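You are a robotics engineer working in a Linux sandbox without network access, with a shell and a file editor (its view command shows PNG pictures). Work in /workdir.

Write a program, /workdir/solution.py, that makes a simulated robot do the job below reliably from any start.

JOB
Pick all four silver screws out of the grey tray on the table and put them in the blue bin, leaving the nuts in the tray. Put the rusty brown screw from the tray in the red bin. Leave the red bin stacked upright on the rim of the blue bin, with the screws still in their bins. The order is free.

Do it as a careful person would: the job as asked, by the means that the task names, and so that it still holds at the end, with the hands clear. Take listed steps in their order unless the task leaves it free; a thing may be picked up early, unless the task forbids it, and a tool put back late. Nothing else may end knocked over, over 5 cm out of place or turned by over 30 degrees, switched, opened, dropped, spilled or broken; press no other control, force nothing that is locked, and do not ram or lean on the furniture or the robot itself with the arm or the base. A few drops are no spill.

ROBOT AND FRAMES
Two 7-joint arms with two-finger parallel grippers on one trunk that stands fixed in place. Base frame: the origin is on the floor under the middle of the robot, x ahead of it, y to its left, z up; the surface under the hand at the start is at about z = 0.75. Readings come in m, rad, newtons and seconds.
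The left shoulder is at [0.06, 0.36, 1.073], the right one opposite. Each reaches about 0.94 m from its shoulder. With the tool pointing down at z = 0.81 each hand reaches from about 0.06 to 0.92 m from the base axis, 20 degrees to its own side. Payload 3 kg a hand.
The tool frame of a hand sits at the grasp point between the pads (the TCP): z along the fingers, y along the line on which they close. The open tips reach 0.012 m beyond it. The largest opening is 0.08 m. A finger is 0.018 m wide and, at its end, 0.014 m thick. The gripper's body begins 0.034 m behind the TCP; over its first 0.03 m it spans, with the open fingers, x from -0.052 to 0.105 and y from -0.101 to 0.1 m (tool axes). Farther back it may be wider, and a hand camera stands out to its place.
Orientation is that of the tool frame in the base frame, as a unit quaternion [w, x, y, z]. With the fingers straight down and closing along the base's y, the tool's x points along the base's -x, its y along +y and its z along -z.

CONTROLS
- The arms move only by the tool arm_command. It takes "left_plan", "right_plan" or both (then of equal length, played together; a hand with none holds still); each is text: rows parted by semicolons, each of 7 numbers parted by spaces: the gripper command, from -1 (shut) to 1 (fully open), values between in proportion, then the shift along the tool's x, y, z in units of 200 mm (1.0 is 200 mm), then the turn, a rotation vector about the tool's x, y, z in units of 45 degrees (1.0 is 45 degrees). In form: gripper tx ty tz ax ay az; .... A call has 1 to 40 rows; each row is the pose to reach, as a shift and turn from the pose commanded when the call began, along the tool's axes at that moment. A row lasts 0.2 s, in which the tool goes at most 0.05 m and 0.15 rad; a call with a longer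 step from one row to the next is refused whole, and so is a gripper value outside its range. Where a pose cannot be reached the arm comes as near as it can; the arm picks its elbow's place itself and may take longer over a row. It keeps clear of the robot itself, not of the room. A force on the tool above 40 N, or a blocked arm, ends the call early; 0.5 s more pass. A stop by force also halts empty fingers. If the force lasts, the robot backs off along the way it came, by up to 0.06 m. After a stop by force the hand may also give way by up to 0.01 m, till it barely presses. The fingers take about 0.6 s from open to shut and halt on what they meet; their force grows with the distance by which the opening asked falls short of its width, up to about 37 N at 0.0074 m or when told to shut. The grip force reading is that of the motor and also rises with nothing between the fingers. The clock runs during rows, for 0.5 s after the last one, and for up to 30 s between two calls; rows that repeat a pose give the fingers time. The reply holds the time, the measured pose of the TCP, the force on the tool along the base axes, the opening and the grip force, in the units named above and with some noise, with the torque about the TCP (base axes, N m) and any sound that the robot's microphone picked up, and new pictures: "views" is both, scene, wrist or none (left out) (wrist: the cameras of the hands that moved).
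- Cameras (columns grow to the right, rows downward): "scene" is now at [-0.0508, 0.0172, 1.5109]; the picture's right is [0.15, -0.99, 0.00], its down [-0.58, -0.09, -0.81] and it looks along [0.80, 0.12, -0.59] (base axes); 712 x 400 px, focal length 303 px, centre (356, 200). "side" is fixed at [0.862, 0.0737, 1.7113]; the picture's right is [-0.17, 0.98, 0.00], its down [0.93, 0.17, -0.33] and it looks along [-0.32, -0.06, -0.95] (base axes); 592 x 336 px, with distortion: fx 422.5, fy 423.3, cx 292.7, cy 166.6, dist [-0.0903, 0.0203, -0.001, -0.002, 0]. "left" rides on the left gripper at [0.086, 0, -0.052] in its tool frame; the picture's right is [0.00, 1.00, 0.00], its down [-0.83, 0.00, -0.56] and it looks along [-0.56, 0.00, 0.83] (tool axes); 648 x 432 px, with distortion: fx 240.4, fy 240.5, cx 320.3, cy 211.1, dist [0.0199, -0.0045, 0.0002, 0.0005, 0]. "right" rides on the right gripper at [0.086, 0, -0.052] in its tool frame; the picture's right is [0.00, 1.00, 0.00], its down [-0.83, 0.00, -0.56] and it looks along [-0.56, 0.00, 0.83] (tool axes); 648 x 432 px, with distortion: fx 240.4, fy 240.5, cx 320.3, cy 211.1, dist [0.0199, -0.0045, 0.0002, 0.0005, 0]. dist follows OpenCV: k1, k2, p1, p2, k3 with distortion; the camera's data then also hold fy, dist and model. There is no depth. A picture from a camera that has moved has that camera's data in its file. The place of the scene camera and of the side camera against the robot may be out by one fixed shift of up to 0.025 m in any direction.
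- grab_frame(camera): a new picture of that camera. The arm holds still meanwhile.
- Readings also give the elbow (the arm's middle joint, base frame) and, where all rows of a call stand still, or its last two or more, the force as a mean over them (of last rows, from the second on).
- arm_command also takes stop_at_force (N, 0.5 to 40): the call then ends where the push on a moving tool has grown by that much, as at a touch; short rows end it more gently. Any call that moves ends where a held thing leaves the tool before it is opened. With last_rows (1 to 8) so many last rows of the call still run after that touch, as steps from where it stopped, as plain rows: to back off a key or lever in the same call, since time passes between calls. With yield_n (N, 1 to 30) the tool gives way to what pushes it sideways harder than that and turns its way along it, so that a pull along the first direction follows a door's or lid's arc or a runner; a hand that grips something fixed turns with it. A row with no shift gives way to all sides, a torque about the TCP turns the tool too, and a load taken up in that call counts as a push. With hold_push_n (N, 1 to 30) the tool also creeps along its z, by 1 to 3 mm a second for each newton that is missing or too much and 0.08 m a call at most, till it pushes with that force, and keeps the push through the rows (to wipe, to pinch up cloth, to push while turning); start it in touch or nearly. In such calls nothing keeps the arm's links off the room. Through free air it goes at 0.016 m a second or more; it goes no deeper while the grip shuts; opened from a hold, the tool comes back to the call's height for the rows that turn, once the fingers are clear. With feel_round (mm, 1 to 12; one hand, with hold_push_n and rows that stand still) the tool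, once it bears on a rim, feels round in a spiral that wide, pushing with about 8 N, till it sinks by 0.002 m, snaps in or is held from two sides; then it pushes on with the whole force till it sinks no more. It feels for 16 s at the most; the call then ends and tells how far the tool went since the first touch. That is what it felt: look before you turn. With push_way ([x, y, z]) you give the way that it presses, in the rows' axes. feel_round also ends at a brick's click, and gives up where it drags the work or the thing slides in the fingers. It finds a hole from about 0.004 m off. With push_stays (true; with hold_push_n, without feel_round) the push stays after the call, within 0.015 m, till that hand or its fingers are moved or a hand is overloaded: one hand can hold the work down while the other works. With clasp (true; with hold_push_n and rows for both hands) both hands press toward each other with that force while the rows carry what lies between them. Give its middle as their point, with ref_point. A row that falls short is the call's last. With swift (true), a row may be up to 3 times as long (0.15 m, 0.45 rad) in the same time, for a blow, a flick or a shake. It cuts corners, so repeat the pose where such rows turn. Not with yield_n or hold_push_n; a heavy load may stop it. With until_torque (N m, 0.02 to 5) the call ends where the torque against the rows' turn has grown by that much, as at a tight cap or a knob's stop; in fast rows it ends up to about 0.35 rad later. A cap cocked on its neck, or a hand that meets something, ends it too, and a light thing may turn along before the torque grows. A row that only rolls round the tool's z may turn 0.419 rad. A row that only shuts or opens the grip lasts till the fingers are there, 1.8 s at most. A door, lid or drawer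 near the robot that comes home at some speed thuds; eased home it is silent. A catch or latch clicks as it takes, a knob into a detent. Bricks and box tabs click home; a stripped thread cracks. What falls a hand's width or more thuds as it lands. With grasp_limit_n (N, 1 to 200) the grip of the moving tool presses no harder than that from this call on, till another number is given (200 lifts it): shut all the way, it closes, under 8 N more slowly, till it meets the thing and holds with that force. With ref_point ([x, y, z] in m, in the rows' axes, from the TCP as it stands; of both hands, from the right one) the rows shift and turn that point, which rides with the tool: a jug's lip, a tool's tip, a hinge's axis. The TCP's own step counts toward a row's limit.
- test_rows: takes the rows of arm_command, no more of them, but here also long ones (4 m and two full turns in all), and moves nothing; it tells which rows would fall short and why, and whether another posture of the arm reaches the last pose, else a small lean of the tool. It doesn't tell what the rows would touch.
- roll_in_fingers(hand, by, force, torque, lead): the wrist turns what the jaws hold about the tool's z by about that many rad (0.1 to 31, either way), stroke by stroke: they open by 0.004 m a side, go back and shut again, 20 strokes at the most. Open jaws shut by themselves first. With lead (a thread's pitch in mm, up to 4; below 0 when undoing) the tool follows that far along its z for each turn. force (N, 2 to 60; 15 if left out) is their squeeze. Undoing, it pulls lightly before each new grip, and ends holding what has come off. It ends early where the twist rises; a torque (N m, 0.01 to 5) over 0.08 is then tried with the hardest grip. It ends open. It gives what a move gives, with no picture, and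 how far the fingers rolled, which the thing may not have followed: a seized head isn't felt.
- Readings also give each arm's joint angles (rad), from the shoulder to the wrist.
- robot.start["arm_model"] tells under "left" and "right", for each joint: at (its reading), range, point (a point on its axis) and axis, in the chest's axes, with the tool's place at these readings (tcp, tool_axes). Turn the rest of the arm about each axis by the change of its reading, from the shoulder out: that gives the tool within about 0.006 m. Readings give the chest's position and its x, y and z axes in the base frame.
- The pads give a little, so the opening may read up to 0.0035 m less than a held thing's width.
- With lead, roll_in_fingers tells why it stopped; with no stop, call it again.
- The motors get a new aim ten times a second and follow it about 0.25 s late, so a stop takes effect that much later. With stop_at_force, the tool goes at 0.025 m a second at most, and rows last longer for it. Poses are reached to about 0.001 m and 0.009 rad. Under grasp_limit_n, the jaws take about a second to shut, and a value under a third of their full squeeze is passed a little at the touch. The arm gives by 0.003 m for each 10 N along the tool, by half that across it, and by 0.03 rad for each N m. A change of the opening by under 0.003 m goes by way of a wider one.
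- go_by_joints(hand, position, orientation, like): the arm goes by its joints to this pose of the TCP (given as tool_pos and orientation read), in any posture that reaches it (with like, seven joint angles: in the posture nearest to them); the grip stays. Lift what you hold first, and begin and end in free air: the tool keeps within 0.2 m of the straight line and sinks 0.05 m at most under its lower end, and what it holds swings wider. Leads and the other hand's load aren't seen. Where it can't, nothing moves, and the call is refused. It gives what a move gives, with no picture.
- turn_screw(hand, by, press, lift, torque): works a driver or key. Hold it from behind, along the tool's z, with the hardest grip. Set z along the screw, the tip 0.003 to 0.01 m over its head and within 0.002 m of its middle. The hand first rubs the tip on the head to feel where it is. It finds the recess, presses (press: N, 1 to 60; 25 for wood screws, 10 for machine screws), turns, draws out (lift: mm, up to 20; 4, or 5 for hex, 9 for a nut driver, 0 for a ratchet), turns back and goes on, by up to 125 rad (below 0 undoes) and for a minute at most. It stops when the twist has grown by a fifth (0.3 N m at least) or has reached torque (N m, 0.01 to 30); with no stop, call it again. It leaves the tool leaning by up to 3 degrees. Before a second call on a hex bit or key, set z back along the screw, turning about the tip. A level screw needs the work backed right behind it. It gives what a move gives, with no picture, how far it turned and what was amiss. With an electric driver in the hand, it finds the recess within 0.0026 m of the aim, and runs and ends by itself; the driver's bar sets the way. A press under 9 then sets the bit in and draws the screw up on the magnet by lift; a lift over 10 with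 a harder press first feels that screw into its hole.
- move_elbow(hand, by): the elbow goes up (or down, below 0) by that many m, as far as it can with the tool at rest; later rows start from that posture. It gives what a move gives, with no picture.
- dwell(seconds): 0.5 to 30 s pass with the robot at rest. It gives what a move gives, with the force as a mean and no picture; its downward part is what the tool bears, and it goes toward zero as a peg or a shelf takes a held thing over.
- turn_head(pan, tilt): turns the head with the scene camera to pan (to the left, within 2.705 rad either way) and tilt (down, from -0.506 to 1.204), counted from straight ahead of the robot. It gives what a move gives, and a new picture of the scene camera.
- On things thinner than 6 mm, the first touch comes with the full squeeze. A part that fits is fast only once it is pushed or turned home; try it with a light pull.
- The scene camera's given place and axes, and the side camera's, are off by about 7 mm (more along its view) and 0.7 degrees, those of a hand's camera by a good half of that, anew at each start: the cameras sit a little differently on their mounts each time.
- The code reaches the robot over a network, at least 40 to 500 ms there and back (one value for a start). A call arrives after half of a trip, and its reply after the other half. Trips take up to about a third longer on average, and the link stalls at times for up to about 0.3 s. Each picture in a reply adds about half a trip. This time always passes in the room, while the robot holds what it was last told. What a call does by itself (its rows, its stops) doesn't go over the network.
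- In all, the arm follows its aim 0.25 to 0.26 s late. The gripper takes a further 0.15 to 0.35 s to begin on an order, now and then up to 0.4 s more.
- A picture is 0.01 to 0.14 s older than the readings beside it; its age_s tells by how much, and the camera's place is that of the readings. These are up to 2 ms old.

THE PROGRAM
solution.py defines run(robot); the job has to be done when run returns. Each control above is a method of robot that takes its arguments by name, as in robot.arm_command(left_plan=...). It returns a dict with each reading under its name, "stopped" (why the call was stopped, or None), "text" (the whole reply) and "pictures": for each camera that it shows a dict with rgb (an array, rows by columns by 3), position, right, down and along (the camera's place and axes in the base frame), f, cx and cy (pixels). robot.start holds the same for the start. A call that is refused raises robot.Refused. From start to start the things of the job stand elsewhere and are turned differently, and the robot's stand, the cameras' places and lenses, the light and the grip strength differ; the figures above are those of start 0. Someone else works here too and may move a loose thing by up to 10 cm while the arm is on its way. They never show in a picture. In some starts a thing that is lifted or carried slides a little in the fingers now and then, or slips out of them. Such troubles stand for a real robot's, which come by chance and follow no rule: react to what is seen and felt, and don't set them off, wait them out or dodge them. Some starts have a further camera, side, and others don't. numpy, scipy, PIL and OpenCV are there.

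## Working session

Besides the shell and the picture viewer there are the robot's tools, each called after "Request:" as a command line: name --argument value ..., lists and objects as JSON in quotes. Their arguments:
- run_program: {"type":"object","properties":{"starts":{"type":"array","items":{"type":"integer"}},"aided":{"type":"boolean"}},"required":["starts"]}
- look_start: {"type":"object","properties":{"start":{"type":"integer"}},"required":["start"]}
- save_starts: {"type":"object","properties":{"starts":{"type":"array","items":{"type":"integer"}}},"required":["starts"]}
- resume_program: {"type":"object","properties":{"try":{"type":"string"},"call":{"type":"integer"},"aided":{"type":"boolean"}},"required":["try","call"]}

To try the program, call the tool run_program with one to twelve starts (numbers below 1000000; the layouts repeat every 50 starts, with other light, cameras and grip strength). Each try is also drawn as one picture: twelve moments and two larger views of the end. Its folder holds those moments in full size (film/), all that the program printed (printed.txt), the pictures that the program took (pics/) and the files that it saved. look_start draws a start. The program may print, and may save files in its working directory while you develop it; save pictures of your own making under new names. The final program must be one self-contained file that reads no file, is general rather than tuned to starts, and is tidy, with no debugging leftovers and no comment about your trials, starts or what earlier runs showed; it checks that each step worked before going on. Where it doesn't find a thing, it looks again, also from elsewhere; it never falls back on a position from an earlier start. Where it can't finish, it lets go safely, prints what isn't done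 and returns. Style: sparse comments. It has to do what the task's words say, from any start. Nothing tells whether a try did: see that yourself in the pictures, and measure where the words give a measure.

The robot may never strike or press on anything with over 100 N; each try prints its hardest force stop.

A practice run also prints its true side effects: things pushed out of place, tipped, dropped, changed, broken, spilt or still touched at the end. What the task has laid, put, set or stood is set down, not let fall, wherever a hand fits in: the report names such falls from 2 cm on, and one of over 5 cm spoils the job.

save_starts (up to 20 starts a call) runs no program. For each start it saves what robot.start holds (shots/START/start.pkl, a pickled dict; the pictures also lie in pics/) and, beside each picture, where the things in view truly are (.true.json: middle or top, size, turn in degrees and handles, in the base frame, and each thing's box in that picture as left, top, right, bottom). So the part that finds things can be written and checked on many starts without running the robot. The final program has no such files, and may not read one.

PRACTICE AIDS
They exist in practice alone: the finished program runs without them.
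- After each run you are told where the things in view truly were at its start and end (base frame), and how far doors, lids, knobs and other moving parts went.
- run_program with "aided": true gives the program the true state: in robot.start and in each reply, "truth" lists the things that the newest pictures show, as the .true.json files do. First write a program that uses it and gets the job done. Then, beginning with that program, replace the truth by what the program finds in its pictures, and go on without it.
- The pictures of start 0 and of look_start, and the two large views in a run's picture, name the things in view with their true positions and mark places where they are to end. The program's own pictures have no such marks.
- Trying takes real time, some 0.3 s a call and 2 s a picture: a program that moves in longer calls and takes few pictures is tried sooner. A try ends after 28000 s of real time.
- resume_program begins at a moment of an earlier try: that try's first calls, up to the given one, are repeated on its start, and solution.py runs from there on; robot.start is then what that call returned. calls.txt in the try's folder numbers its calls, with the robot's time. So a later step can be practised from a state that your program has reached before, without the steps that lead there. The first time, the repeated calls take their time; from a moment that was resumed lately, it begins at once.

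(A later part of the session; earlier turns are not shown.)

```bash
cd /workdir; cat src/a_*.py src/b_*.py
```

```text
"""Sort the screws from the tray into the two bins and stack the red bin on the blue one."""
import collections
import copy
import functools
import itertools

import cv2
import numpy as np
from scipy.optimize import least_squares
from scipy.spatial.transform import Rotation

MM = 0.001
DEG = np.pi / 180
X, Y, UP = np.eye(3)
DOWN = np.diag([-1.0, 1.0, -1.0])
TABLE = 0.75
TALL = TABLE + 0.27

TRAY_OUTER = np.array([199, 149]) * MM
TRAY_INNER = np.array([183, 134]) * MM
FOAM_HALF = np.array([180, 132]) * MM
TRAY_RIM, FOAM = 118.5 * MM, 64 * MM

# A bin's frame: x toward its low front, z up from the middle of its footprint.
BIN_FRONT = [(48, 75), (53, 72.7), (60, 68.7), (65.6, 63), (71, 55), (75.5, 46), (83.3, 30)]
BIN_RIM, BIN_LEDGE, BIN_FLOOR = 75 * MM, 69.5 * MM, 3 * MM
BIN_FOOT = 47.5 * MM


class Trouble(Exception):
    """A step did not work; the caller may try again."""


# ---------------------------------------------------------------- geometry

def turn(vector):
    return Rotation.from_rotvec(vector).as_matrix()


def about(axis, angle):
    return turn(np.multiply.outer(angle, axis))


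def rotation_vector(R):
    return Rotation.from_matrix(R).as_rotvec()


def wrap(angle):
    return (angle + np.pi) % (2 * np.pi) - np.pi


def norm(vector):
    return np.linalg.norm(vector, axis=-1)


def grid(*axes):
    return np.array(list(itertools.product(*axes)), float)


def span(limit, step):
    return np.arange(-limit, limit + step / 2, step)


class Pose:
    """One pose, or an array of them."""

    def __init__(self, p, R):
        self.p, self.R = np.array(p, float), np.array(R, float)

    def __getitem__(self, index):
        return Pose(self.p[index], self.R[index])

    def __matmul__(self, other):
        return Pose(self.p + (self.R @ other.p[..., None])[..., 0], self.R @ other.R)

    def apply(self, points):
        turned = points @ np.swapaxes(self.R, -1, -2)
        return turned + (self.p if self.p.ndim < 2 or np.ndim(points) < 2 else self.p[:, None])

    def local(self, points):
        return (points - self.p) @ self.R

    def inverse(self):
        return Pose(-self.R.T @ self.p, self.R.T)

    def shifted(self, shift):
        return Pose(self.p + shift, self.R)

    def nudged(self, step):
        """Shifted by step[:3] and turned by step[3:] in its own axes."""
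        step = np.asarray(step, float)
        return self @ Pose(step[..., :3], turn(step[..., 3:]))

    def step_to(self, other):
        return np.concatenate([self.local(other.p), rotation_vector(self.R.T @ other.R)], axis=-1)


SAME = Pose(np.zeros(3), np.eye(3))


def line(start, end, pace=0.035):
    step = start.step_to(end)
    count = int(max(norm(step[:3]), norm(step[3:]) * 0.27) / pace) + 1
    return [start.nudged(step * (k + 1) / count) for k in range(count)]


def likeness(poses, pose):
    return np.exp(-(norm(poses.p - pose.p) / 0.05) ** 2 - 6 * (3 - (poses.R * pose.R).sum(axis=(-1, -2))))


def prism(outline, axis, low, high):
    return np.vstack([np.insert(np.array(outline, float), axis, end, axis=1) for end in (low, high)])


def bin_pieces():
    """Convex pieces that together give a bin's outline."""
    corner = [(-73.5 - 11.5 * np.sin(a), 39.5 + 11.5 * np.cos(a)) for a in np.linspace(0, np.pi / 2, 5)]
    edge = [[a, b, (b[0] - 4, b[1] - 3), (a[0] - 4, a[1] - 3)] for a, b in zip(BIN_FRONT, BIN_FRONT[1:])]
    cheek = [(u - 1, z - 1) for u, z in BIN_FRONT[:-1]] + [(76, 36), (40, 39.5), (40, 68)]
    pieces = [prism([(u, s * v) for u, v in corner + [(-70, 51)] for s in (1, -1)], 2, 68, 75),
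              prism([(-75, 0), (52, 0), (81.5, 28), (72, 46), (-75, 46)], 1, -41, 41),
              prism([(-78, 0), (-70, 0), (-70, 68), (-78, 68)], 1, -38, 38),
              np.vstack([prism(edge[-1], 1, -51, 51), prism([(85, 21.5), (80, 21.5)], 1, -43, 43)])]
    for s in (1, -1):
        pieces += [prism([(-74, 68), (-74, 75), (48, 75), (48, 68)], 1, s * 38, s * 51),
                   prism([(-75, 0), (45, 0), (45, 68), (-75, 68)], 1, s * 38, s * 41),
                   prism(cheek, 1, s * 38, s * 48.4)]
        pieces += [prism(quad, 1, s * 44, s * 51) for quad in edge[:-1]]
        pieces += [prism([(u - 10.5, s * 40), (u - 4, s * 47.8), (u + 4, s * 47.8), (u + 10.5, s * 40)], 2, 0, 68)
                   for u in (-62, -12, 38)]
    return [piece * MM for piece in pieces]


def rod(*rings):
    """Corners of a body of revolution about x, from (place, radius) pairs in mm."""
    return np.array([(x, r * np.cos(a), r * np.sin(a)) for x, r in rings for a in np.arange(12) * 30 * DEG]) * MM


def frame(x, y, behind):
    """Points round a rectangle that lies `behind` mm behind the TCP."""
    xs, ys = (np.linspace(low, high, int(np.ceil((high - low) / 8)) + 1) for low, high in (x, y))
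    return np.vstack([grid(xs, y, [-behind]), grid(x, ys[1:-1], [-behind])]) * MM


def fingers(opening):
    pad = opening / 2 / MM
    one = np.vstack([frame((-9, 9), (pad, pad + 14), -12), frame((-10, 10), (pad, pad + 17), 4),
                     frame((-11, 11), (pad, pad + 26), 18), frame((-11, 11), (pad, pad + 26), 34)])
    return [one, one * [1, -1, 1]]


def attitudes(yaw, pitch=0.0, roll=0.0):
    """The tool pointing down, rolled about its x, pitched, then yawed."""
    return about(UP, yaw) @ about(Y, pitch) @ about(X, roll) @ DOWN


HAND = np.vstack([frame((-17, 17), (-95, 95), 34), frame((-23, 23), (-101, 101), 41),
                  frame((-32, 32), (-101, 101), 72), frame((-52, -20), (-20, 20), 44.5),
                  frame((45, 65), (-10, 10), 72), *(frame((70, 104), (-20, 20), z) for z in (49, 57, 65, 75)),
                  rod((-110, 50), (-170, 55), (-230, 60))[:, ::-1]])
CAMERA = np.array([86, 0, -52]) * MM
TIP = 12 * MM
EMPTY, SCREW_OPENING, BIN_OPENING = 2.5 * MM, 22 * MM, 32 * MM
NOTHING = np.zeros((0, 3))
YAWS = np.arange(0, 360, 15) * DEG


# ---------------------------------------------------------------- pictures

def disc(radius):
    return cv2.getStructuringElement(cv2.MORPH_ELLIPSE, (2 * radius + 1, 2 * radius + 1))


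def morph(mask, operation, radius):
    return cv2.morphologyEx(mask.astype(np.uint8), operation, disc(radius)) > 0


def sample(image, pixels, outside=0.0):
    flat = np.asarray(pixels, np.float32).reshape(-1, 2)
    padded = np.resize(flat, (len(flat) // 1024 + 1, 1024, 2))
    values = cv2.remap(image.astype(np.float32), padded, None, cv2.INTER_LINEAR,
                       borderMode=cv2.BORDER_CONSTANT, borderValue=outside)
    return values.ravel()[:len(flat)].reshape(np.shape(pixels)[:-1])


def blobs(mask, least):
    _, labels, stats, _ = cv2.connectedComponentsWithStats(mask.astype(np.uint8))
    order = 1 + np.argsort(-stats[1:, cv2.CC_STAT_AREA])
    return [labels == k for k in order if stats[k, cv2.CC_STAT_AREA] >= least]


def centroid(mask):
    moments = cv2.moments(mask.astype(np.uint8))
    return np.array([moments["m10"], moments["m01"]]) / moments["m00"]


def fill(size, outlines):
    mask = np.zeros(size, np.uint8)
    for pixels in outlines:
        cv2.fillConvexPoly(mask, cv2.convexHull(np.round(pixels * 16).astype(np.int32)), 1, shift=4)
    return mask > 0


def on_bench(point):
    return 0.1 < point[0] < 1.1 and abs(point[1]) < 0.8


def tilt_about_pads(angles):
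    """A turn of a hand's camera that leaves the finger pads where they are in its picture."""
    pads, R = np.array([0, 41, 93]) * MM, turn(angles)
    return Pose(pads - R @ pads, R)


class View:
    """A picture with its camera. `mount` corrects the camera's pose; `cover` lists pieces that block the view."""

    def __init__(self, picture, mount=SAME, cover=()):
        self.rgb = picture["rgb"].astype(np.float32)
        self.light = 255 * (self.rgb / 255) ** 1.6
        axes = np.column_stack([picture[key] for key in ("right", "down", "along")])
        self.pose = Pose(picture["position"], turn(rotation_vector(axes))) @ mount
        self.focal = np.array([picture["f"], picture.get("fy", picture["f"])])
        self.centre = np.array([picture["cx"], picture["cy"]])
        self.dist = np.array(picture.get("dist", np.zeros(5)), float)
        self.covered = morph(self.draw(cover), cv2.MORPH_DILATE, 4)

    def tilted(self, angles):
        other = copy.copy(self)
        other.pose = self.pose @ tilt_about_pads(angles)
        return other

    def project(self, points):
        q = self.pose.local(points)
        x, y = np.moveaxis(q[..., :2] / np.maximum(q[..., 2:], 1e-3), -1, 0)
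        k1, k2, p1, p2, k3 = self.dist
        r2 = np.minimum(x * x + y * y, 3.5)
        gain = 1 + r2 * (k1 + r2 * (k2 + r2 * k3))
        bent = np.stack([x * gain + 2 * p1 * x * y + p2 * (r2 + 2 * x * x),
                         y * gain + 2 * p2 * x * y + p1 * (r2 + 2 * y * y)], -1)
        return np.clip(bent, -60, 60) * self.focal + self.centre

    def on_level(self, pixels, z):
        flat = ((np.array(pixels, float) - self.centre) / self.focal).reshape(-1, 1, 2)
        flat = cv2.undistortPoints(flat, np.eye(3), self.dist).reshape(-1, 2)
        rays = np.column_stack([flat, np.ones(len(flat))]) @ self.pose.R.T
        return self.pose.p + rays * ((z - self.pose.p[2]) / np.minimum(rays[:, 2:], -1e-3))

    def draw(self, pieces):
        return fill(self.rgb.shape[:2], [self.project(piece) for piece in pieces if len(piece)])

    def shows(self, points):
        return sample(self.covered, self.project(points), 1) == 0

    def detail(self):
        """For red, green and blue, how much lighter each pixel is than the surface round it."""
        ground = cv2.medianBlur(self.rgb.astype(np.uint8), 45).astype(np.float32)
        return np.moveaxis(np.log((cv2.GaussianBlur(self.rgb, (0, 0), 0.6) + 15) / (ground + 15)), -1, 0)

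    def wood(self):
        r, g, b = np.moveaxis(cv2.GaussianBlur(self.rgb, (0, 0), 1.0), -1, 0)
        warmth, yellowness = (r - b) / (r + 10), (g - b) / np.maximum(r - b, 1)
        woody = (yellowness > 0.3) & (yellowness < 1.1) & (warmth > 0.1) & ~self.covered
        if woody.mean() < 0.05:
            return np.zeros_like(woody)
        usual = np.median(warmth[woody])
        return woody & (warmth > 0.6 * usual) & (warmth < usual + 0.3)


Fit = collections.namedtuple("Fit", "pose share tilt")


class Shape:
    """Something whose pose is found by laying its outline on edges in the pictures.

    Subclasses give `tone`, an image that falls across the outline, and `lines`, the outline's
    straight pieces as (start, end, outward direction)."""

    lines, play = (), 0.0

    def outline(self, view, pose):
        """Points on the outline, in the shape's frame, with their outward normals in the picture."""
        points, normals = [], []
        for start, end, outward in self.lines:
            spots = np.linspace(start, end, 20)
            pixels = view.project(pose.apply(spots))
            across = np.gradient(pixels, axis=0)[:, ::-1] * [1, -1]
            side = np.sign((across * (view.project(pose.apply(spots + outward * MM)) - pixels)).sum(axis=1))
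            points.append(spots)
            normals.append(across * (side / (norm(across) + 1e-9))[:, None])
        points, normals = np.vstack(points), np.vstack(normals)
        seen = view.shows(pose.apply(points))
        return points[seen], normals[seen]

    def leaves(self, view, line):
        return 1

    def align(self, view, pose, steps, width):
        """The best of the poses that lie the given steps away."""
        points, normals = self.outline(view, pose)
        if len(points) < 12:
            return pose
        tone = cv2.GaussianBlur(self.tone(view), (0, 0), width / 2)
        poses = pose.nudged(steps)
        pixels = view.project(poses.apply(points))
        fall = sample(tone, pixels - width * normals, np.nan) - sample(tone, pixels + width * normals, np.nan)
        return poses[np.tanh(np.nan_to_num(fall) / tone.std()).sum(axis=1).argmax()]

    def edges(self, view, pose, reach):
        """Outline points, their normals and the pixel of the edge near each; NaN where there is none."""
        points, normals = self.outline(view, pose)
        if not len(points):
            return points, normals, normals
        pixels = view.project(pose.apply(points))
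        steps = span(reach + 2, 0.5)
        line = pixels[:, None] + steps[:, None] * normals[:, None]
        profile = sample(self.tone(view), line, np.nan)
        fall = np.nan_to_num(profile[:, :-2] - profile[:, 2:])
        score = (fall * self.leaves(view, line))[:, 3:-3]
        window = score.argmax(axis=1)[:, None] + np.arange(7)
        weight = np.take_along_axis(fall, window, axis=1)
        weight = np.maximum(weight - 0.4 * weight[:, 3:4], 1e-6)
        offset = (weight * steps[1:-1][window]).sum(axis=1) / weight.sum(axis=1)
        offset[score.max(axis=1) < 3] = np.nan
        return points, normals, pixels + offset[:, None] * normals

    def refine(self, views, start, slack, reaches=(10, 5, 3, 3), sway=0.0):
        """Best pose near `start`, the share of the outline that lies on edges there, and the camera's tilt.

        `slack` says how far off `start` may be in each of its six directions, `sway` the same of the tilt."""
        x = np.zeros(9)

        def state(x):
            return start.nudged(x[:6] * slack), [view.tilted(x[6:] * sway) for view in views]

        def gaps(x):
            pose, tilted = state(x)
            return np.concatenate([((view.project(pose.apply(points)) - seen) * normals).sum(axis=1)
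                                   / np.hypot(1, self.play * view.focal[0] / norm(pose.apply(points) - view.pose.p))
                                   for view, (points, normals, seen) in zip(tilted, found)])

        for reach in reaches:
            pose, tilted = state(x)
            found = [self.edges(view, pose, reach) for view in tilted]
            if np.isfinite(gaps(x)).sum() < 15:
                return Fit(start, 0.0, np.zeros(3))
            x = least_squares(lambda x: np.append(np.nan_to_num(gaps(x)), x * 0.5), x, loss="soft_l1",
                              f_scale=max(reach / 8, 0.5), x_scale="jac", max_nfev=15).x
        return Fit(state(x)[0], np.mean(np.abs(gaps(x)) < 1.5), x[6:] * sway)


class Pads(Shape):
    """The seams between the dark pads and the light fingers; they show how a hand camera sits."""

    SEAMS = np.array([[(7.6, 10.2, 8), (7.6, 10.2, -3)], [(6, 9.7, -4.4), (-8, 9.7, -4.4)]]) * MM

    def tone(self, view):
        return -view.light.mean(axis=2)

    def mount(self, picture, tool, opening):
        view = View(picture)
        to_camera = view.pose.inverse() @ tool
        self.lines = [(*to_camera.apply((seam + Y * opening / 2) * [1, s, 1]), to_camera.R @ Y * s)
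                      for seam in self.SEAMS for s in (1, -1)]
        across, along = span(15 * MM, 1.5 * MM), span(30 * MM, 1.5 * MM)
        rough = self.align(view, view.pose, grid(across, across, along, [0], [0], [0]), 2.5)
        fit = self.refine([view], rough, np.repeat([0.01, 0.004], 3), (5, 3, 3))
        return fit.pose.inverse() @ view.pose, fit.share


class Box(Shape):
    """A container on the table. `patch` is the part of a picture that has its colour."""

    FLAT, FREE = np.array([0.02, 0.02, 0, 0, 0, 0.1]), np.repeat([0.02, 0.1], 3)
    pose, play = None, 0.7 * MM

    def placed(self, pose=None):
        return [(pose or self.pose).apply(piece) for piece in self.pieces]

    def guesses(self, view):
        """Poses at which the box covers a patch of its colour, best first."""
        level, ranked = TABLE + self.patch_level, []
        for blob in blobs(self.patch(view) & ~view.covered, 150)[:4]:
            middle = view.on_level(centroid(blob), level)[0]
            for yaw in self.yaws if on_bench(middle) else ():
                pose = Pose([*middle[:2], TABLE], about(UP, yaw))
                for _ in range(4):
                    shape = self.shape(view, pose) & ~view.covered
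                    if shape.any():
                        pose = pose.shifted(middle - view.on_level(centroid(shape), level)[0])
                ranked.append(((shape & blob).sum() / (shape | blob).sum(), pose))
        best = []
        for overlap, pose in sorted(ranked, key=lambda item: -item[0]):
            if overlap > 0.5 and all(np.trace(pose.R.T @ other.R) < 2.5 for other in best):
                best.append(pose)
        return best[:3]

    def fit(self, views, guess):
        shifts = span(20 * MM, 4 * MM)
        rough = self.align(views[-1], guess, grid(shifts, shifts, [0], [0], [0], span(6 * DEG, 2 * DEG)), 4)
        return self.refine(views, rough, self.FLAT, sway=0.0012 * (len(views) > 1))

    def find(self, views, hint):
        """The best fit, starting from the hint and, if need be, from what the last view shows."""
        fits = [self.fit(views, hint)]
        if fits[0].share < 0.9 or self.pose is None:
            fits += [self.fit(views, guess) for guess in self.guesses(views[-1])]
        return max(fits, key=lambda fit: fit.share)

    def covers(self, points, margin=0.0):
        return (np.abs(self.pose.local(points)[..., :2]) < self.half + margin).all(axis=-1)


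class Bin(Box):
    pieces = bin_pieces()
    yaws = np.arange(0, 360, 10) * DEG
    half, top = np.array([85, 51]) * MM, BIN_RIM
    patch_level, distance = 45 * MM, 0.2

    def __init__(self, colour):
        self.colour, self.name = colour, colour + " bin"

    def relief(self, u, v):
        wall = np.interp(u, *np.transpose(BIN_FRONT) * MM)
        floor = np.interp(u, np.array([45, 70, 71, 76, 85]) * MM, np.array([3, 22, 46, 46, 28]) * MM)
        return np.where((np.abs(v) > 39 * MM) | (u < -75 * MM), wall, floor)

    def cloud(self):
        """Points on the footprint and round the rim."""
        rim = frame((-85, 85), (-51, 51), 0)
        rim[:, 2] = np.interp(rim[:, 0], *np.transpose(BIN_FRONT) * MM)
        return np.vstack([grid(span(85, 8.5), span(51, 8.5), [0]) * MM, rim])

    def change(self, *views):
        """The area of the floor on which two views from one place differ."""
        u, v = grid(span(68 * MM, MM), span(35 * MM, MM)).T
        floor = self.pose.apply(np.column_stack([u, v, self.relief(u, v) + 3 * MM]))
        before, after = (np.where(view.shows(floor), sample(view.detail[0], view.project(floor)), np.nan)
                         for view in views)
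        return (np.abs(after - before) > 0.25).sum() * MM ** 2

    def tone(self, view):
        return view.light @ np.float32([1, -1.3, 0] if self.colour == "red" else [-1, 0, 1])

    def hue(self, view):
        r, g, b = np.moveaxis(view.rgb, -1, 0)
        if self.colour == "red":
            return (r - g > 0.36 * r + 4) & (g - b < 0.22 * (r - b)) & (r - b > 25)
        return (b - r > 0.25 * b + 10) & (b - g > 0.4 * (b - r)) & (b - g > 25)

    def patch(self, view):
        return morph(self.hue(view), cv2.MORPH_CLOSE, 2)

    def shape(self, view, pose):
        return view.draw(self.placed(pose))

    def leaves(self, view, line):
        """Where the line leaves the bin's colour; for a wall that looks pale, where it comes onto the wood."""
        colour, pale = (np.pad(inside[:, :-10] - inside[:, 10:], ((0, 0), (4, 4)), "edge") > 0.5
                        for inside in (sample(self.hue(view), line), sample(~view.wood, line)))
        return np.where(colour.any(axis=1, keepdims=True), colour, pale)

    def outline(self, view, pose):
        points, normals = [np.zeros((0, 3))], [np.zeros((0, 2))]
        for piece in self.pieces:
            pixels = view.project(pose.apply(piece))
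            ring = cv2.convexHull(pixels.astype(np.float32), returnPoints=False).ravel()
            for i, j in zip(ring, np.roll(ring, -1)):
                side = pixels[j] - pixels[i]
                count = min(int(norm(side) / 3), 60)
                if count:
                    points.append(np.linspace(piece[i], piece[j], 2 * count + 1)[1::2])
                    normals.append(np.tile([side[1], -side[0]] / norm(side), (count, 1)))
        points, normals = np.vstack(points), np.vstack(normals)
        pixels, shape = view.project(pose.apply(points)), self.shape(view, pose)
        keep = (sample(shape, pixels + 2.2 * normals) < 0.3) & (sample(shape, pixels - 2 * normals) > 0.7)
        keep &= view.shows(pose.apply(points))
        return points[keep], normals[keep]


class Tray(Box):
    name = "tray"
    pieces = [prism(grid(*np.outer(TRAY_OUTER, [-1, 1])), 2, 0, TRAY_RIM)]
    lines = [(np.append(half * (out + 0.88 * along), z), np.append(half * (out - 0.88 * along), z),
              np.append(side * out, 0))
             for half, z, side in ((TRAY_OUTER, TRAY_RIM, 1), (TRAY_INNER, TRAY_RIM, -1), (FOAM_HALF, FOAM, -1))
             for out, along in (np.eye(2), -np.eye(2), np.eye(2)[::-1], -np.eye(2)[::-1])]
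    yaws = np.arange(-90, 90, 10) * DEG
    half, top = TRAY_OUTER, TRAY_RIM
    patch_level, distance = FOAM, 0.25

    def relief(self, u, v):
        return np.where((np.abs(u) < TRAY_INNER[0]) & (np.abs(v) < TRAY_INNER[1]), FOAM, TRAY_RIM)

    def tone(self, view):
        return 200 * np.log(view.rgb[..., 2] + 100)

    def patch(self, view):
        grey = cv2.medianBlur(view.rgb.max(axis=2).astype(np.uint8), 5)
        return morph(grey < 0.45 * np.percentile(grey, 85), cv2.MORPH_OPEN, 4)

    def section(self, view, pose, z, inset=0.0):
        return view.draw([pose.apply(prism(grid(*np.outer(TRAY_INNER - inset, [-1, 1])), 2, z, z))])

    def shape(self, view, pose, inset=0.0):
        """Where the foam shows: both it and the tray's opening are in the line of sight."""
        return self.section(view, pose, FOAM, inset) & self.section(view, pose, TRAY_RIM, inset)

    def outline(self, view, pose):
        """Leaves out the foam's edge where a wall hides it, and the rim where the picture is burnt out."""
        points, normals = super().outline(view, pose)
        pixels = view.project(pose.apply(points))
        unhidden = sample(self.section(view, pose, TRAY_RIM), pixels - 4 * normals) > 0.5
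        unburnt = sample(view.rgb[..., 2], pixels + 4 * normals) < 240
        keep = np.where(points[:, 2] < TRAY_RIM, unhidden, unburnt)
        return points[keep], normals[keep]
```

```bash
cd /workdir; cat src/c_*.py src/d_*.py
```

```text
# ---------------------------------------------------------------- screws and nuts

class Part:
    """A nut or a screw on a level surface; its x axis points to a screw's head."""

    SCREW = [rod((-12, 3), (8.5, 3)), rod((8.5, 5.6), (9.5, 5.6), (12, 2.5))]
    NUT, HOLE = [rod((-2.5, 5.4), (2.5, 5.4))], rod((1.5, 2.3))
    REST = {"lying": (-7.5 * DEG, 4.5 * MM), "standing": (90 * DEG, 12 * MM), "nut": (-90 * DEG, 2.5 * MM)}
    # A nut's outline fits a screw up to this share as well as the screw's own does.
    NUTLIKE = {"lying": 0.55, "standing": 0.88}

    def __init__(self, form, yaw, spot, score=0.0, colour=None):
        self.form, self.yaw, self.spot, self.score, self.colour = form, yaw, spot, score, colour
        pitch, height = self.REST[form]
        self.pose = Pose(spot + UP * height, about(UP, yaw) @ about(Y, pitch))
        self.pieces = [self.pose.apply(piece) for piece in (self.NUT if form == "nut" else self.SCREW)]
        self.axis = self.pose.apply(np.outer(span(9 * MM, 3 * MM) * (form != "nut"), X))

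    def gap(self, other):
        return norm(self.axis[:, None, :2] - other.axis[:, :2]).min()

    def template(self, view):
        """The part's picture, with mean 0 and spread 1 over a window round it, and that window's weights."""
        centre = view.project(self.spot)
        pixel = norm(view.project(self.spot + view.pose.R[:, 0] * MM) - centre)
        half = int(np.clip(32 * pixel, 8, 120))

        def draw(pieces):
            return fill((6 * half + 3,) * 2, [(view.project(piece) - centre + half) * 3 + 1 for piece in pieces])

        inside = draw(self.pieces)
        near = cv2.distanceTransform((~inside).astype(np.uint8), cv2.DIST_L2, 3) < 9 * pixel
        if self.form == "nut":
            inside &= ~draw([self.pose.apply(self.HOLE)])
        inside, near = (cv2.resize(np.float32(mask), (2 * half + 1,) * 2, interpolation=cv2.INTER_AREA)
                        for mask in (inside, near))
        shape, near = cv2.GaussianBlur(inside, (0, 0), 0.8), near / near.sum()
        shape -= (shape * near).sum()
        return shape / np.sqrt((shape ** 2 * near).sum() + 1e-6), near

    def match(self, view, evidence, spots):
        """The correlation of the evidence with the part's picture, were the part at each of the spots."""
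        shape, near = self.template(view)
        pixels, half = view.project(spots), len(shape) // 2
        low = np.clip(pixels.min(axis=0) - half - 2, 0, np.array(evidence.shape[::-1]) - 2).astype(int)
        high = np.maximum(pixels.max(axis=0) + half + 3, low + 2).astype(int)
        window = evidence[low[1]:high[1], low[0]:high[0]]
        fit, mean, power = (sample(cv2.filter2D(image, -1, kernel, borderType=cv2.BORDER_CONSTANT), pixels - low)
                            for image, kernel in ((window, shape * near), (window, near), (window ** 2, near)))
        return fit / np.sqrt(power - mean ** 2 + 0.01)


FORMS = [("nut", 0.0), ("standing", 0.0)] + [("lying", yaw) for yaw in np.arange(0, 360, 10) * DEG]
LIKELY, SURE = 0.48, 0.57


def on_foam(spot):
    return spot[2] > TABLE + FOAM / 2


def standing_out(view, foam):
    """For each colour of screw, how clearly each pixel differs that way from the surface round it."""
    r, g, b = view.detail
    silver = (np.minimum(g, b + 0.2) - 0.1) / 0.7 if foam else (b - r) / 0.45
    return {"silver": np.clip(silver, 0, 1), "rusty": np.clip((r - g) / (0.6 if foam else 0.35), 0, 1)}


def distinct(parts, gap):
    kept = []
    for part in sorted(parts, key=lambda part: -part.score):
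        if all(part.gap(other) > gap for other in kept):
            kept.append(part)
    return kept


def candidates(views, evidence, spots, shown, forms, colour):
    """Every form, at each place where it fits the evidence fairly well."""
    hints = np.array([sample(cv2.GaussianBlur(image, (0, 0), 1.5), view.project(spots + UP * 3 * MM))
                      for view, image in zip(views, evidence)])
    enough = shown.sum(axis=0) >= min(2, len(views))
    seeds = enough & ((hints * shown).sum(axis=0) > 0.35 * shown.sum(axis=0))
    for blob in blobs(morph(morph(seeds, cv2.MORPH_OPEN, 1), cv2.MORPH_DILATE, 5) & enough, 30)[:25]:
        near, weight = spots[blob], shown[:, blob]
        for form, yaw in forms:
            model = Part(form, yaw, near.mean(axis=0))
            score = sum(model.match(view, image, near) * seen
                        for view, image, seen in zip(views, evidence, weight) if seen.any()) / weight.sum(axis=0)
            while score.max() > (0.3 if form == "nut" else LIKELY):
                best = score.argmax()
                yield Part(form, yaw, near[best], score[best], colour)
                score[norm(near - near[best]) < 8 * MM] = 0


def find_parts(views, masks, middle, radius, forms):
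    """The parts on the level of `middle`, clearest first. The masks tell where each view shows that level."""
    axis = span(radius, MM)
    spots = middle + np.stack(np.meshgrid(axis, axis, [0]), axis=-1)[:, :, 0]
    shown = np.array([sample(mask, view.project(spots)) > 0.9 for view, mask in zip(views, masks)])
    images, found = [standing_out(view, on_foam(middle)) for view in views], []
    for colour in ("silver", "rusty"):
        evidence = [image[colour] * mask for image, mask in zip(images, masks)]
        found += candidates(views, evidence, spots, shown, forms, colour)
    nuts = distinct([part for part in found if part.form == "nut" and part.colour == "silver"], 8 * MM)
    screws = distinct([part for part in found if part.form != "nut"], 6 * MM)
    for screw in screws:
        rival = max((nut.score for nut in nuts if nut.gap(screw) < 5 * MM), default=0)
        screw.score -= 2.5 * max(rival - Part.NUTLIKE[screw.form] * screw.score, 0)
    screws = distinct([screw for screw in screws if screw.score > LIKELY], 6 * MM)
    return screws + [nut for nut in nuts if all(nut.gap(screw) > 7 * MM for screw in screws)]


# ---------------------------------------------------------------- room and arms

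class Ground:
    """Heights over the table: the boxes, the small parts, and whatever has not been seen to be free."""

    CORNER, CELL, SIZE, COARSE = np.array([-0.1, -0.88]), 2 * MM, (640, 880), 4

    def __init__(self):
        index = np.moveaxis(np.indices(self.SIZE), 0, -1)
        self.cells = np.dstack([self.CORNER + (index + 0.5) * self.CELL, np.full(self.SIZE, TABLE)])
        self.coarse = self.cells[self.COARSE // 2::self.COARSE, self.COARSE // 2::self.COARSE]
        # Right before the robot there is room to move, though not for certain a table to put things on.
        self.unknown = np.where(self.coarse[..., 0] < 0.3, TABLE + 2 * MM, TALL)
        self.build([], [])

    def carve(self, view, boxes):
        """A ray that reaches the wood, or a known box, has crossed free air."""
        free = view.wood
        boxes = sorted(boxes, key=lambda box: box.pose.p[2] + box.top)
        for z in np.arange(TABLE, TALL, 0.015):
            while boxes and boxes[0].pose.p[2] + boxes[0].top <= z + MM:
                free = free | (view.draw(boxes.pop(0).placed()) & ~view.covered)
            sure = morph(morph(free, cv2.MORPH_CLOSE, 2), cv2.MORPH_ERODE, 2)
            higher = self.unknown > z
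            seen = sample(sure, view.project(self.coarse[higher] + UP * (z - TABLE))) > 0.9
            self.unknown[higher] = np.where(seen, z, self.unknown[higher])

    def lose(self, box):
        """The box may now be anywhere near its last place."""
        near = box.covers(self.coarse, 0.1)
        self.unknown[near] = np.maximum(self.unknown[near], box.pose.p[2] + box.top)
        box.pose = None

    def build(self, boxes, parts):
        for box in boxes:
            self.unknown[box.covers(self.coarse, 6 * MM)] = TABLE
        for part in parts:
            self.unknown[norm(self.coarse - part.spot) < 0.03] = TABLE
        height = np.kron(cv2.dilate(self.unknown, disc(1)), np.ones((self.COARSE, self.COARSE)))
        for box in boxes:
            under = box.covers(self.cells)
            u, v, _ = box.pose.local(self.cells[under]).T
            top = box.pose.apply(np.column_stack([u, v, box.relief(u, v)]))[:, 2]
            height[under] = np.maximum(height[under], top)
        height = cv2.dilate(height, disc(1))
        for part in parts:
            points = np.vstack(part.pieces)
            under = fill(self.SIZE, [((points[:, :2] - self.CORNER) / self.CELL - 0.5)[:, ::-1]])
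            height[under] = np.maximum(height[under], points[:, 2].max())
        self.tight, self.wide = (cv2.dilate(height.astype(np.float32), disc(cells)) for cells in (1, 8))

    def at(self, points, wide=False):
        i, j = (np.clip((points[..., k] - self.CORNER[k]) / self.CELL, 0, self.SIZE[k] - 1).astype(int) for k in (0, 1))
        return (self.wide if wide else self.tight)[i, j]

    def clearance(self, poses, cloud, wide=False):
        """How far each pose can sink before a point of the cloud touches."""
        gaps = [np.zeros(0)]
        for first in range(0, len(poses.p), 1000):
            points = poses[first:first + 1000].apply(cloud)
            gaps.append((points[..., 2] - self.at(points, wide)).min(axis=1))
        return np.concatenate(gaps)


class Arm:
    WRIST_BEHIND, WRIST_ASIDE, LENGTH, ROOMY = 0.207, 0.088, 0.714, 0.4
    SLOW = 14 * MM
    # Passes over the tray and the bins even if they have been moved.
    CRUISE = TABLE + TRAY_RIM + TIP + 0.02

    def __init__(self, robot, side, ground):
        self.robot, self.side, self.ground = robot, side, ground
        self.sign = 1 if side == "left" else -1
        model = robot.start["arm_model"][side]
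        self.shoulder = np.add(robot.start["chest position"], model["point"][0])
        self.spin_range = model["range"][6]
        self.read(robot.start)
        self.aim, self.grip = self.tool, self.opening
        self.load, self.rest = NOTHING, None
        self.mount, self.tilts = SAME, 0
        self.blocked = []

    def read(self, reply):
        w, x, y, z = reply[self.side + "_orientation"]
        self.tool = Pose(reply[self.side + "_tool_pos"], Rotation.from_quat([x, y, z, w]).as_matrix())
        self.opening = reply[self.side + "_opening"]

    def holds(self):
        return self.rest is not None and self.opening > EMPTY

    def picture(self):
        return self.robot.grab_frame(camera=self.side)["pictures"][self.side]

    def calibrate(self):
        best = 0.0
        for _ in range(3):
            mount, share = Pads().mount(self.picture(), self.tool, self.opening)
            if share > max(best, 0.6):
                self.mount, best = mount, share
            if share > 0.9:
                return
            self.park()
        raise Trouble(f"the {self.side} camera does not show the finger pads well")

    def learn_tilt(self, angles):
        self.tilts += 1
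        self.mount = self.mount @ tilt_about_pads(angles / self.tilts)

    def view(self):
        own = fingers(self.opening) + [grid((-30, 18), (-100, 100), (-34, -36)) * MM, self.load]
        return View(self.picture(), self.mount, [self.tool.apply(piece) for piece in own])

    def cloud(self, opening=None):
        return np.vstack([HAND, self.load] + fingers(max(self.grip, self.opening) if opening is None else opening))

    def chart(self, poses):
        """The wrist's bearing and distance from the shoulder, the tool's height and lean, the last joint's angle."""
        pointing = poses.R[..., 2]
        axis = np.cross(-UP, pointing)
        lean = axis * (np.arccos(np.clip(-pointing[..., 2], -1, 1)) / np.maximum(norm(axis), 1e-9))[..., None]
        flat = turn(-lean) @ poses.R @ DOWN
        wrist = poses.p - self.WRIST_BEHIND * pointing - self.shoulder
        bearing, middle = np.arctan2(wrist[..., 1], wrist[..., 0]), np.mean(self.spin_range)
        spin = middle + wrap(self.sign * (np.arctan2(flat[..., 1, 0], flat[..., 0, 0]) - bearing) - middle)
        return np.stack([bearing, norm(wrist[..., :2]), poses.p[..., 2], lean[..., 0], lean[..., 1], spin], axis=-1)

    def unchart(self, way):
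        bearing, radius, height, *lean, spin = way.T
        R = turn(np.column_stack([*lean, 0 * spin])) @ attitudes(bearing + self.sign * spin)
        p = self.shoulder + about(UP, bearing) @ X * radius[:, None] + self.WRIST_BEHIND * R[..., 2]
        return Pose(np.column_stack([p[:, :2], height]), R)

    def strain(self, poses):
        """A cost for coming near the arm's limits or a pose that it has failed at; infinite beyond the limits."""
        pointing = poses.R[..., 2]
        wrist = poses.p - self.WRIST_BEHIND * pointing - self.shoulder
        along = (wrist * pointing).sum(axis=-1)
        spare = self.LENGTH - np.hypot(along, norm(np.cross(wrist, pointing)) - self.WRIST_ASIDE)
        spin = self.chart(poses)[..., 5]
        spare_spin = np.minimum(spin - self.spin_range[0], self.spin_range[1] - spin) - 0.15
        cost = 3 * np.exp(-np.abs(spare) / 0.008) + 3 * np.exp(-np.abs(spare_spin) / 0.3)
        cost += (np.maximum(self.ROOMY - norm(wrist), 0) / 0.04) ** 2
        cost += sum(5 * likeness(poses, pose) for pose in self.blocked)
        return np.where((spare > 0) & (spare_spin > 0), cost, np.inf)

    def effort(self, poses):
        return self.strain(poses) + 0.2 * np.abs(self.chart(poses)[..., 5] - self.chart(self.aim)[5])

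    def route(self, start, goal, margin=0.02):
        """A way round the shoulder that keeps the hand and its load above the ground."""
        ends = self.chart(start), self.chart(goal)
        count = 3 * int(max(np.abs(ends[1] - ends[0]) / [0.04, 0.025, 1, 0.11, 0.11, 0.11]) + 1)
        way, steps = np.linspace(*ends, count + 1), np.arange(count + 1)
        outward = np.minimum(ends[0][1] + 0.01 * steps, ends[1][1] + 0.01 * steps[::-1])
        way[:, 1] = np.maximum(way[:, 1], np.minimum(outward, self.ROOMY))
        needed = way[:, 2] - self.ground.clearance(self.unchart(way), self.cloud(), wide=True) + margin
        apart = np.abs(np.subtract.outer(steps, steps))
        needed = (needed - 0.01 * np.maximum(apart - 3, 0)).max(axis=1)
        way[:, 2] = np.maximum(way[:, 2], np.maximum(needed, self.CRUISE))
        corners = [start, *self.unchart(way[::3]), goal]
        return [pose for a, b in zip(corners, corners[1:]) for pose in line(a, b)]

    def plan(self, poses):
        steps = np.array([self.aim.step_to(pose) for pose in poses])
        for before, step in zip(steps[:, 3:], steps[1:, 3:]):
            if norm(step - before) > np.pi:
                step *= 1 - 2 * np.pi / norm(step)
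        grip = np.clip(self.grip / 0.04 - 1, -1, 1)
        rows = (" ".join(f"{n:.5f}" for n in (grip, *step)) for step in steps / np.repeat([0.2, 45 * DEG], 3))
        return {self.side + "_plan": ";".join(rows)}

    def reaches(self, goal, height):
        poses = self.route(self.aim, goal.shifted(UP * height)) + [goal]
        thinned = poses[::-1][::len(poses) // 40 + 1][::-1]
        return "fall short" not in self.robot.test_rows(**self.plan(thinned))["text"]

    def follow(self, poses, **options):
        """Go through the poses; tells whether the hand touched something on the way."""
        for first in range(0, len(poses), 40):
            rows = poses[first:first + 40]
            reply = self.robot.arm_command(**self.plan(rows), **options)
            self.read(reply)
            stopped = reply["stopped"] or ""
            error, way = rows[-1].step_to(self.tool), norm(rows[-1].p - self.aim.p)
            short = stopped or norm(error[:3]) > 5 * MM + 0.015 * way or norm(error[3:]) > 0.04
            self.aim = self.tool if short else rows[-1].nudged(error * (way + 0.07) / (way + 0.2))
            if self.rest and "left the tool" in stopped:
                self.set_grip(0)
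            if self.rest and not self.holds():
                raise Trouble("the load slipped out of the fingers")
            if "as much as was asked" in stopped:
                return True
            if short:
                self.blocked.append(poses[-1])
                raise Trouble(f"the {self.side} arm did not get to its goal")
        return False

    def feel(self, goal, force=2.5):
        """Go straight toward the goal, slowly at the end; tells whether the hand touched something first.

        A touch well short of the goal counts only if it comes twice."""
        for _ in range(2):
            way = goal.p - self.aim.p
            near = goal.shifted(-way * self.SLOW / norm(way)) if norm(way) > self.SLOW else self.aim
            touched = self.follow(line(self.aim, near) + line(near, goal, MM), stop_at_force=force)
            if norm(goal.p - self.aim.p) < self.SLOW:
                break
        return touched

    def rise(self, height):
        self.follow(line(self.aim, self.aim.shifted(UP * height)))

    def set_grip(self, opening, force=200):
        self.grip = opening
        for _ in range(3):
            reply = self.robot.arm_command(**self.plan([self.aim] * 4), grasp_limit_n=force)
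            self.read(reply)
            if not reply["stopped"]:
                break
            self.aim = self.tool

    def shut(self):
        """Close gently, so that the thing can slide to the middle, then squeeze."""
        self.set_grip(0, 7)
        self.set_grip(0)

    def freeing(self):
        return max(SCREW_OPENING, self.opening + 9 * MM)

    def unload(self):
        self.load, self.rest = NOTHING, None

    def release(self, opening, height):
        self.unload()
        self.set_grip(opening)
        self.rise(height)

    def hover(self, goals, cost, height=0.0, later=()):
        """Go to `height` over the cheapest goal whose later poses are in reach too; returns that goal's index."""
        self.read(self.robot.move_elbow(hand=self.side, by=0.3))
        cost = np.array(cost, float)
        for _ in range(min(np.isfinite(cost).sum(), 20)):
            best = cost.argmin()
            for poses, above in ((goals, height), *later):
                if not self.reaches(poses[best], above):
                    self.blocked.append(poses[best])
                    cost += 5 * likeness(poses, poses[best])
                    cost[best] = np.inf
                    break
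            else:
                self.follow(self.route(self.aim, goals[best].shifted(UP * height)))
                return best
        raise Trouble(f"the {self.side} arm cannot get there")

    def park(self):
        home = self.shoulder + [0.33, 0.2 * self.sign, 0.05]
        if norm(home - self.aim.p) > 0.01:
            poses = Pose(np.tile(home, (len(YAWS), 1)), attitudes(YAWS))
            self.hover(poses, self.effort(poses))
```

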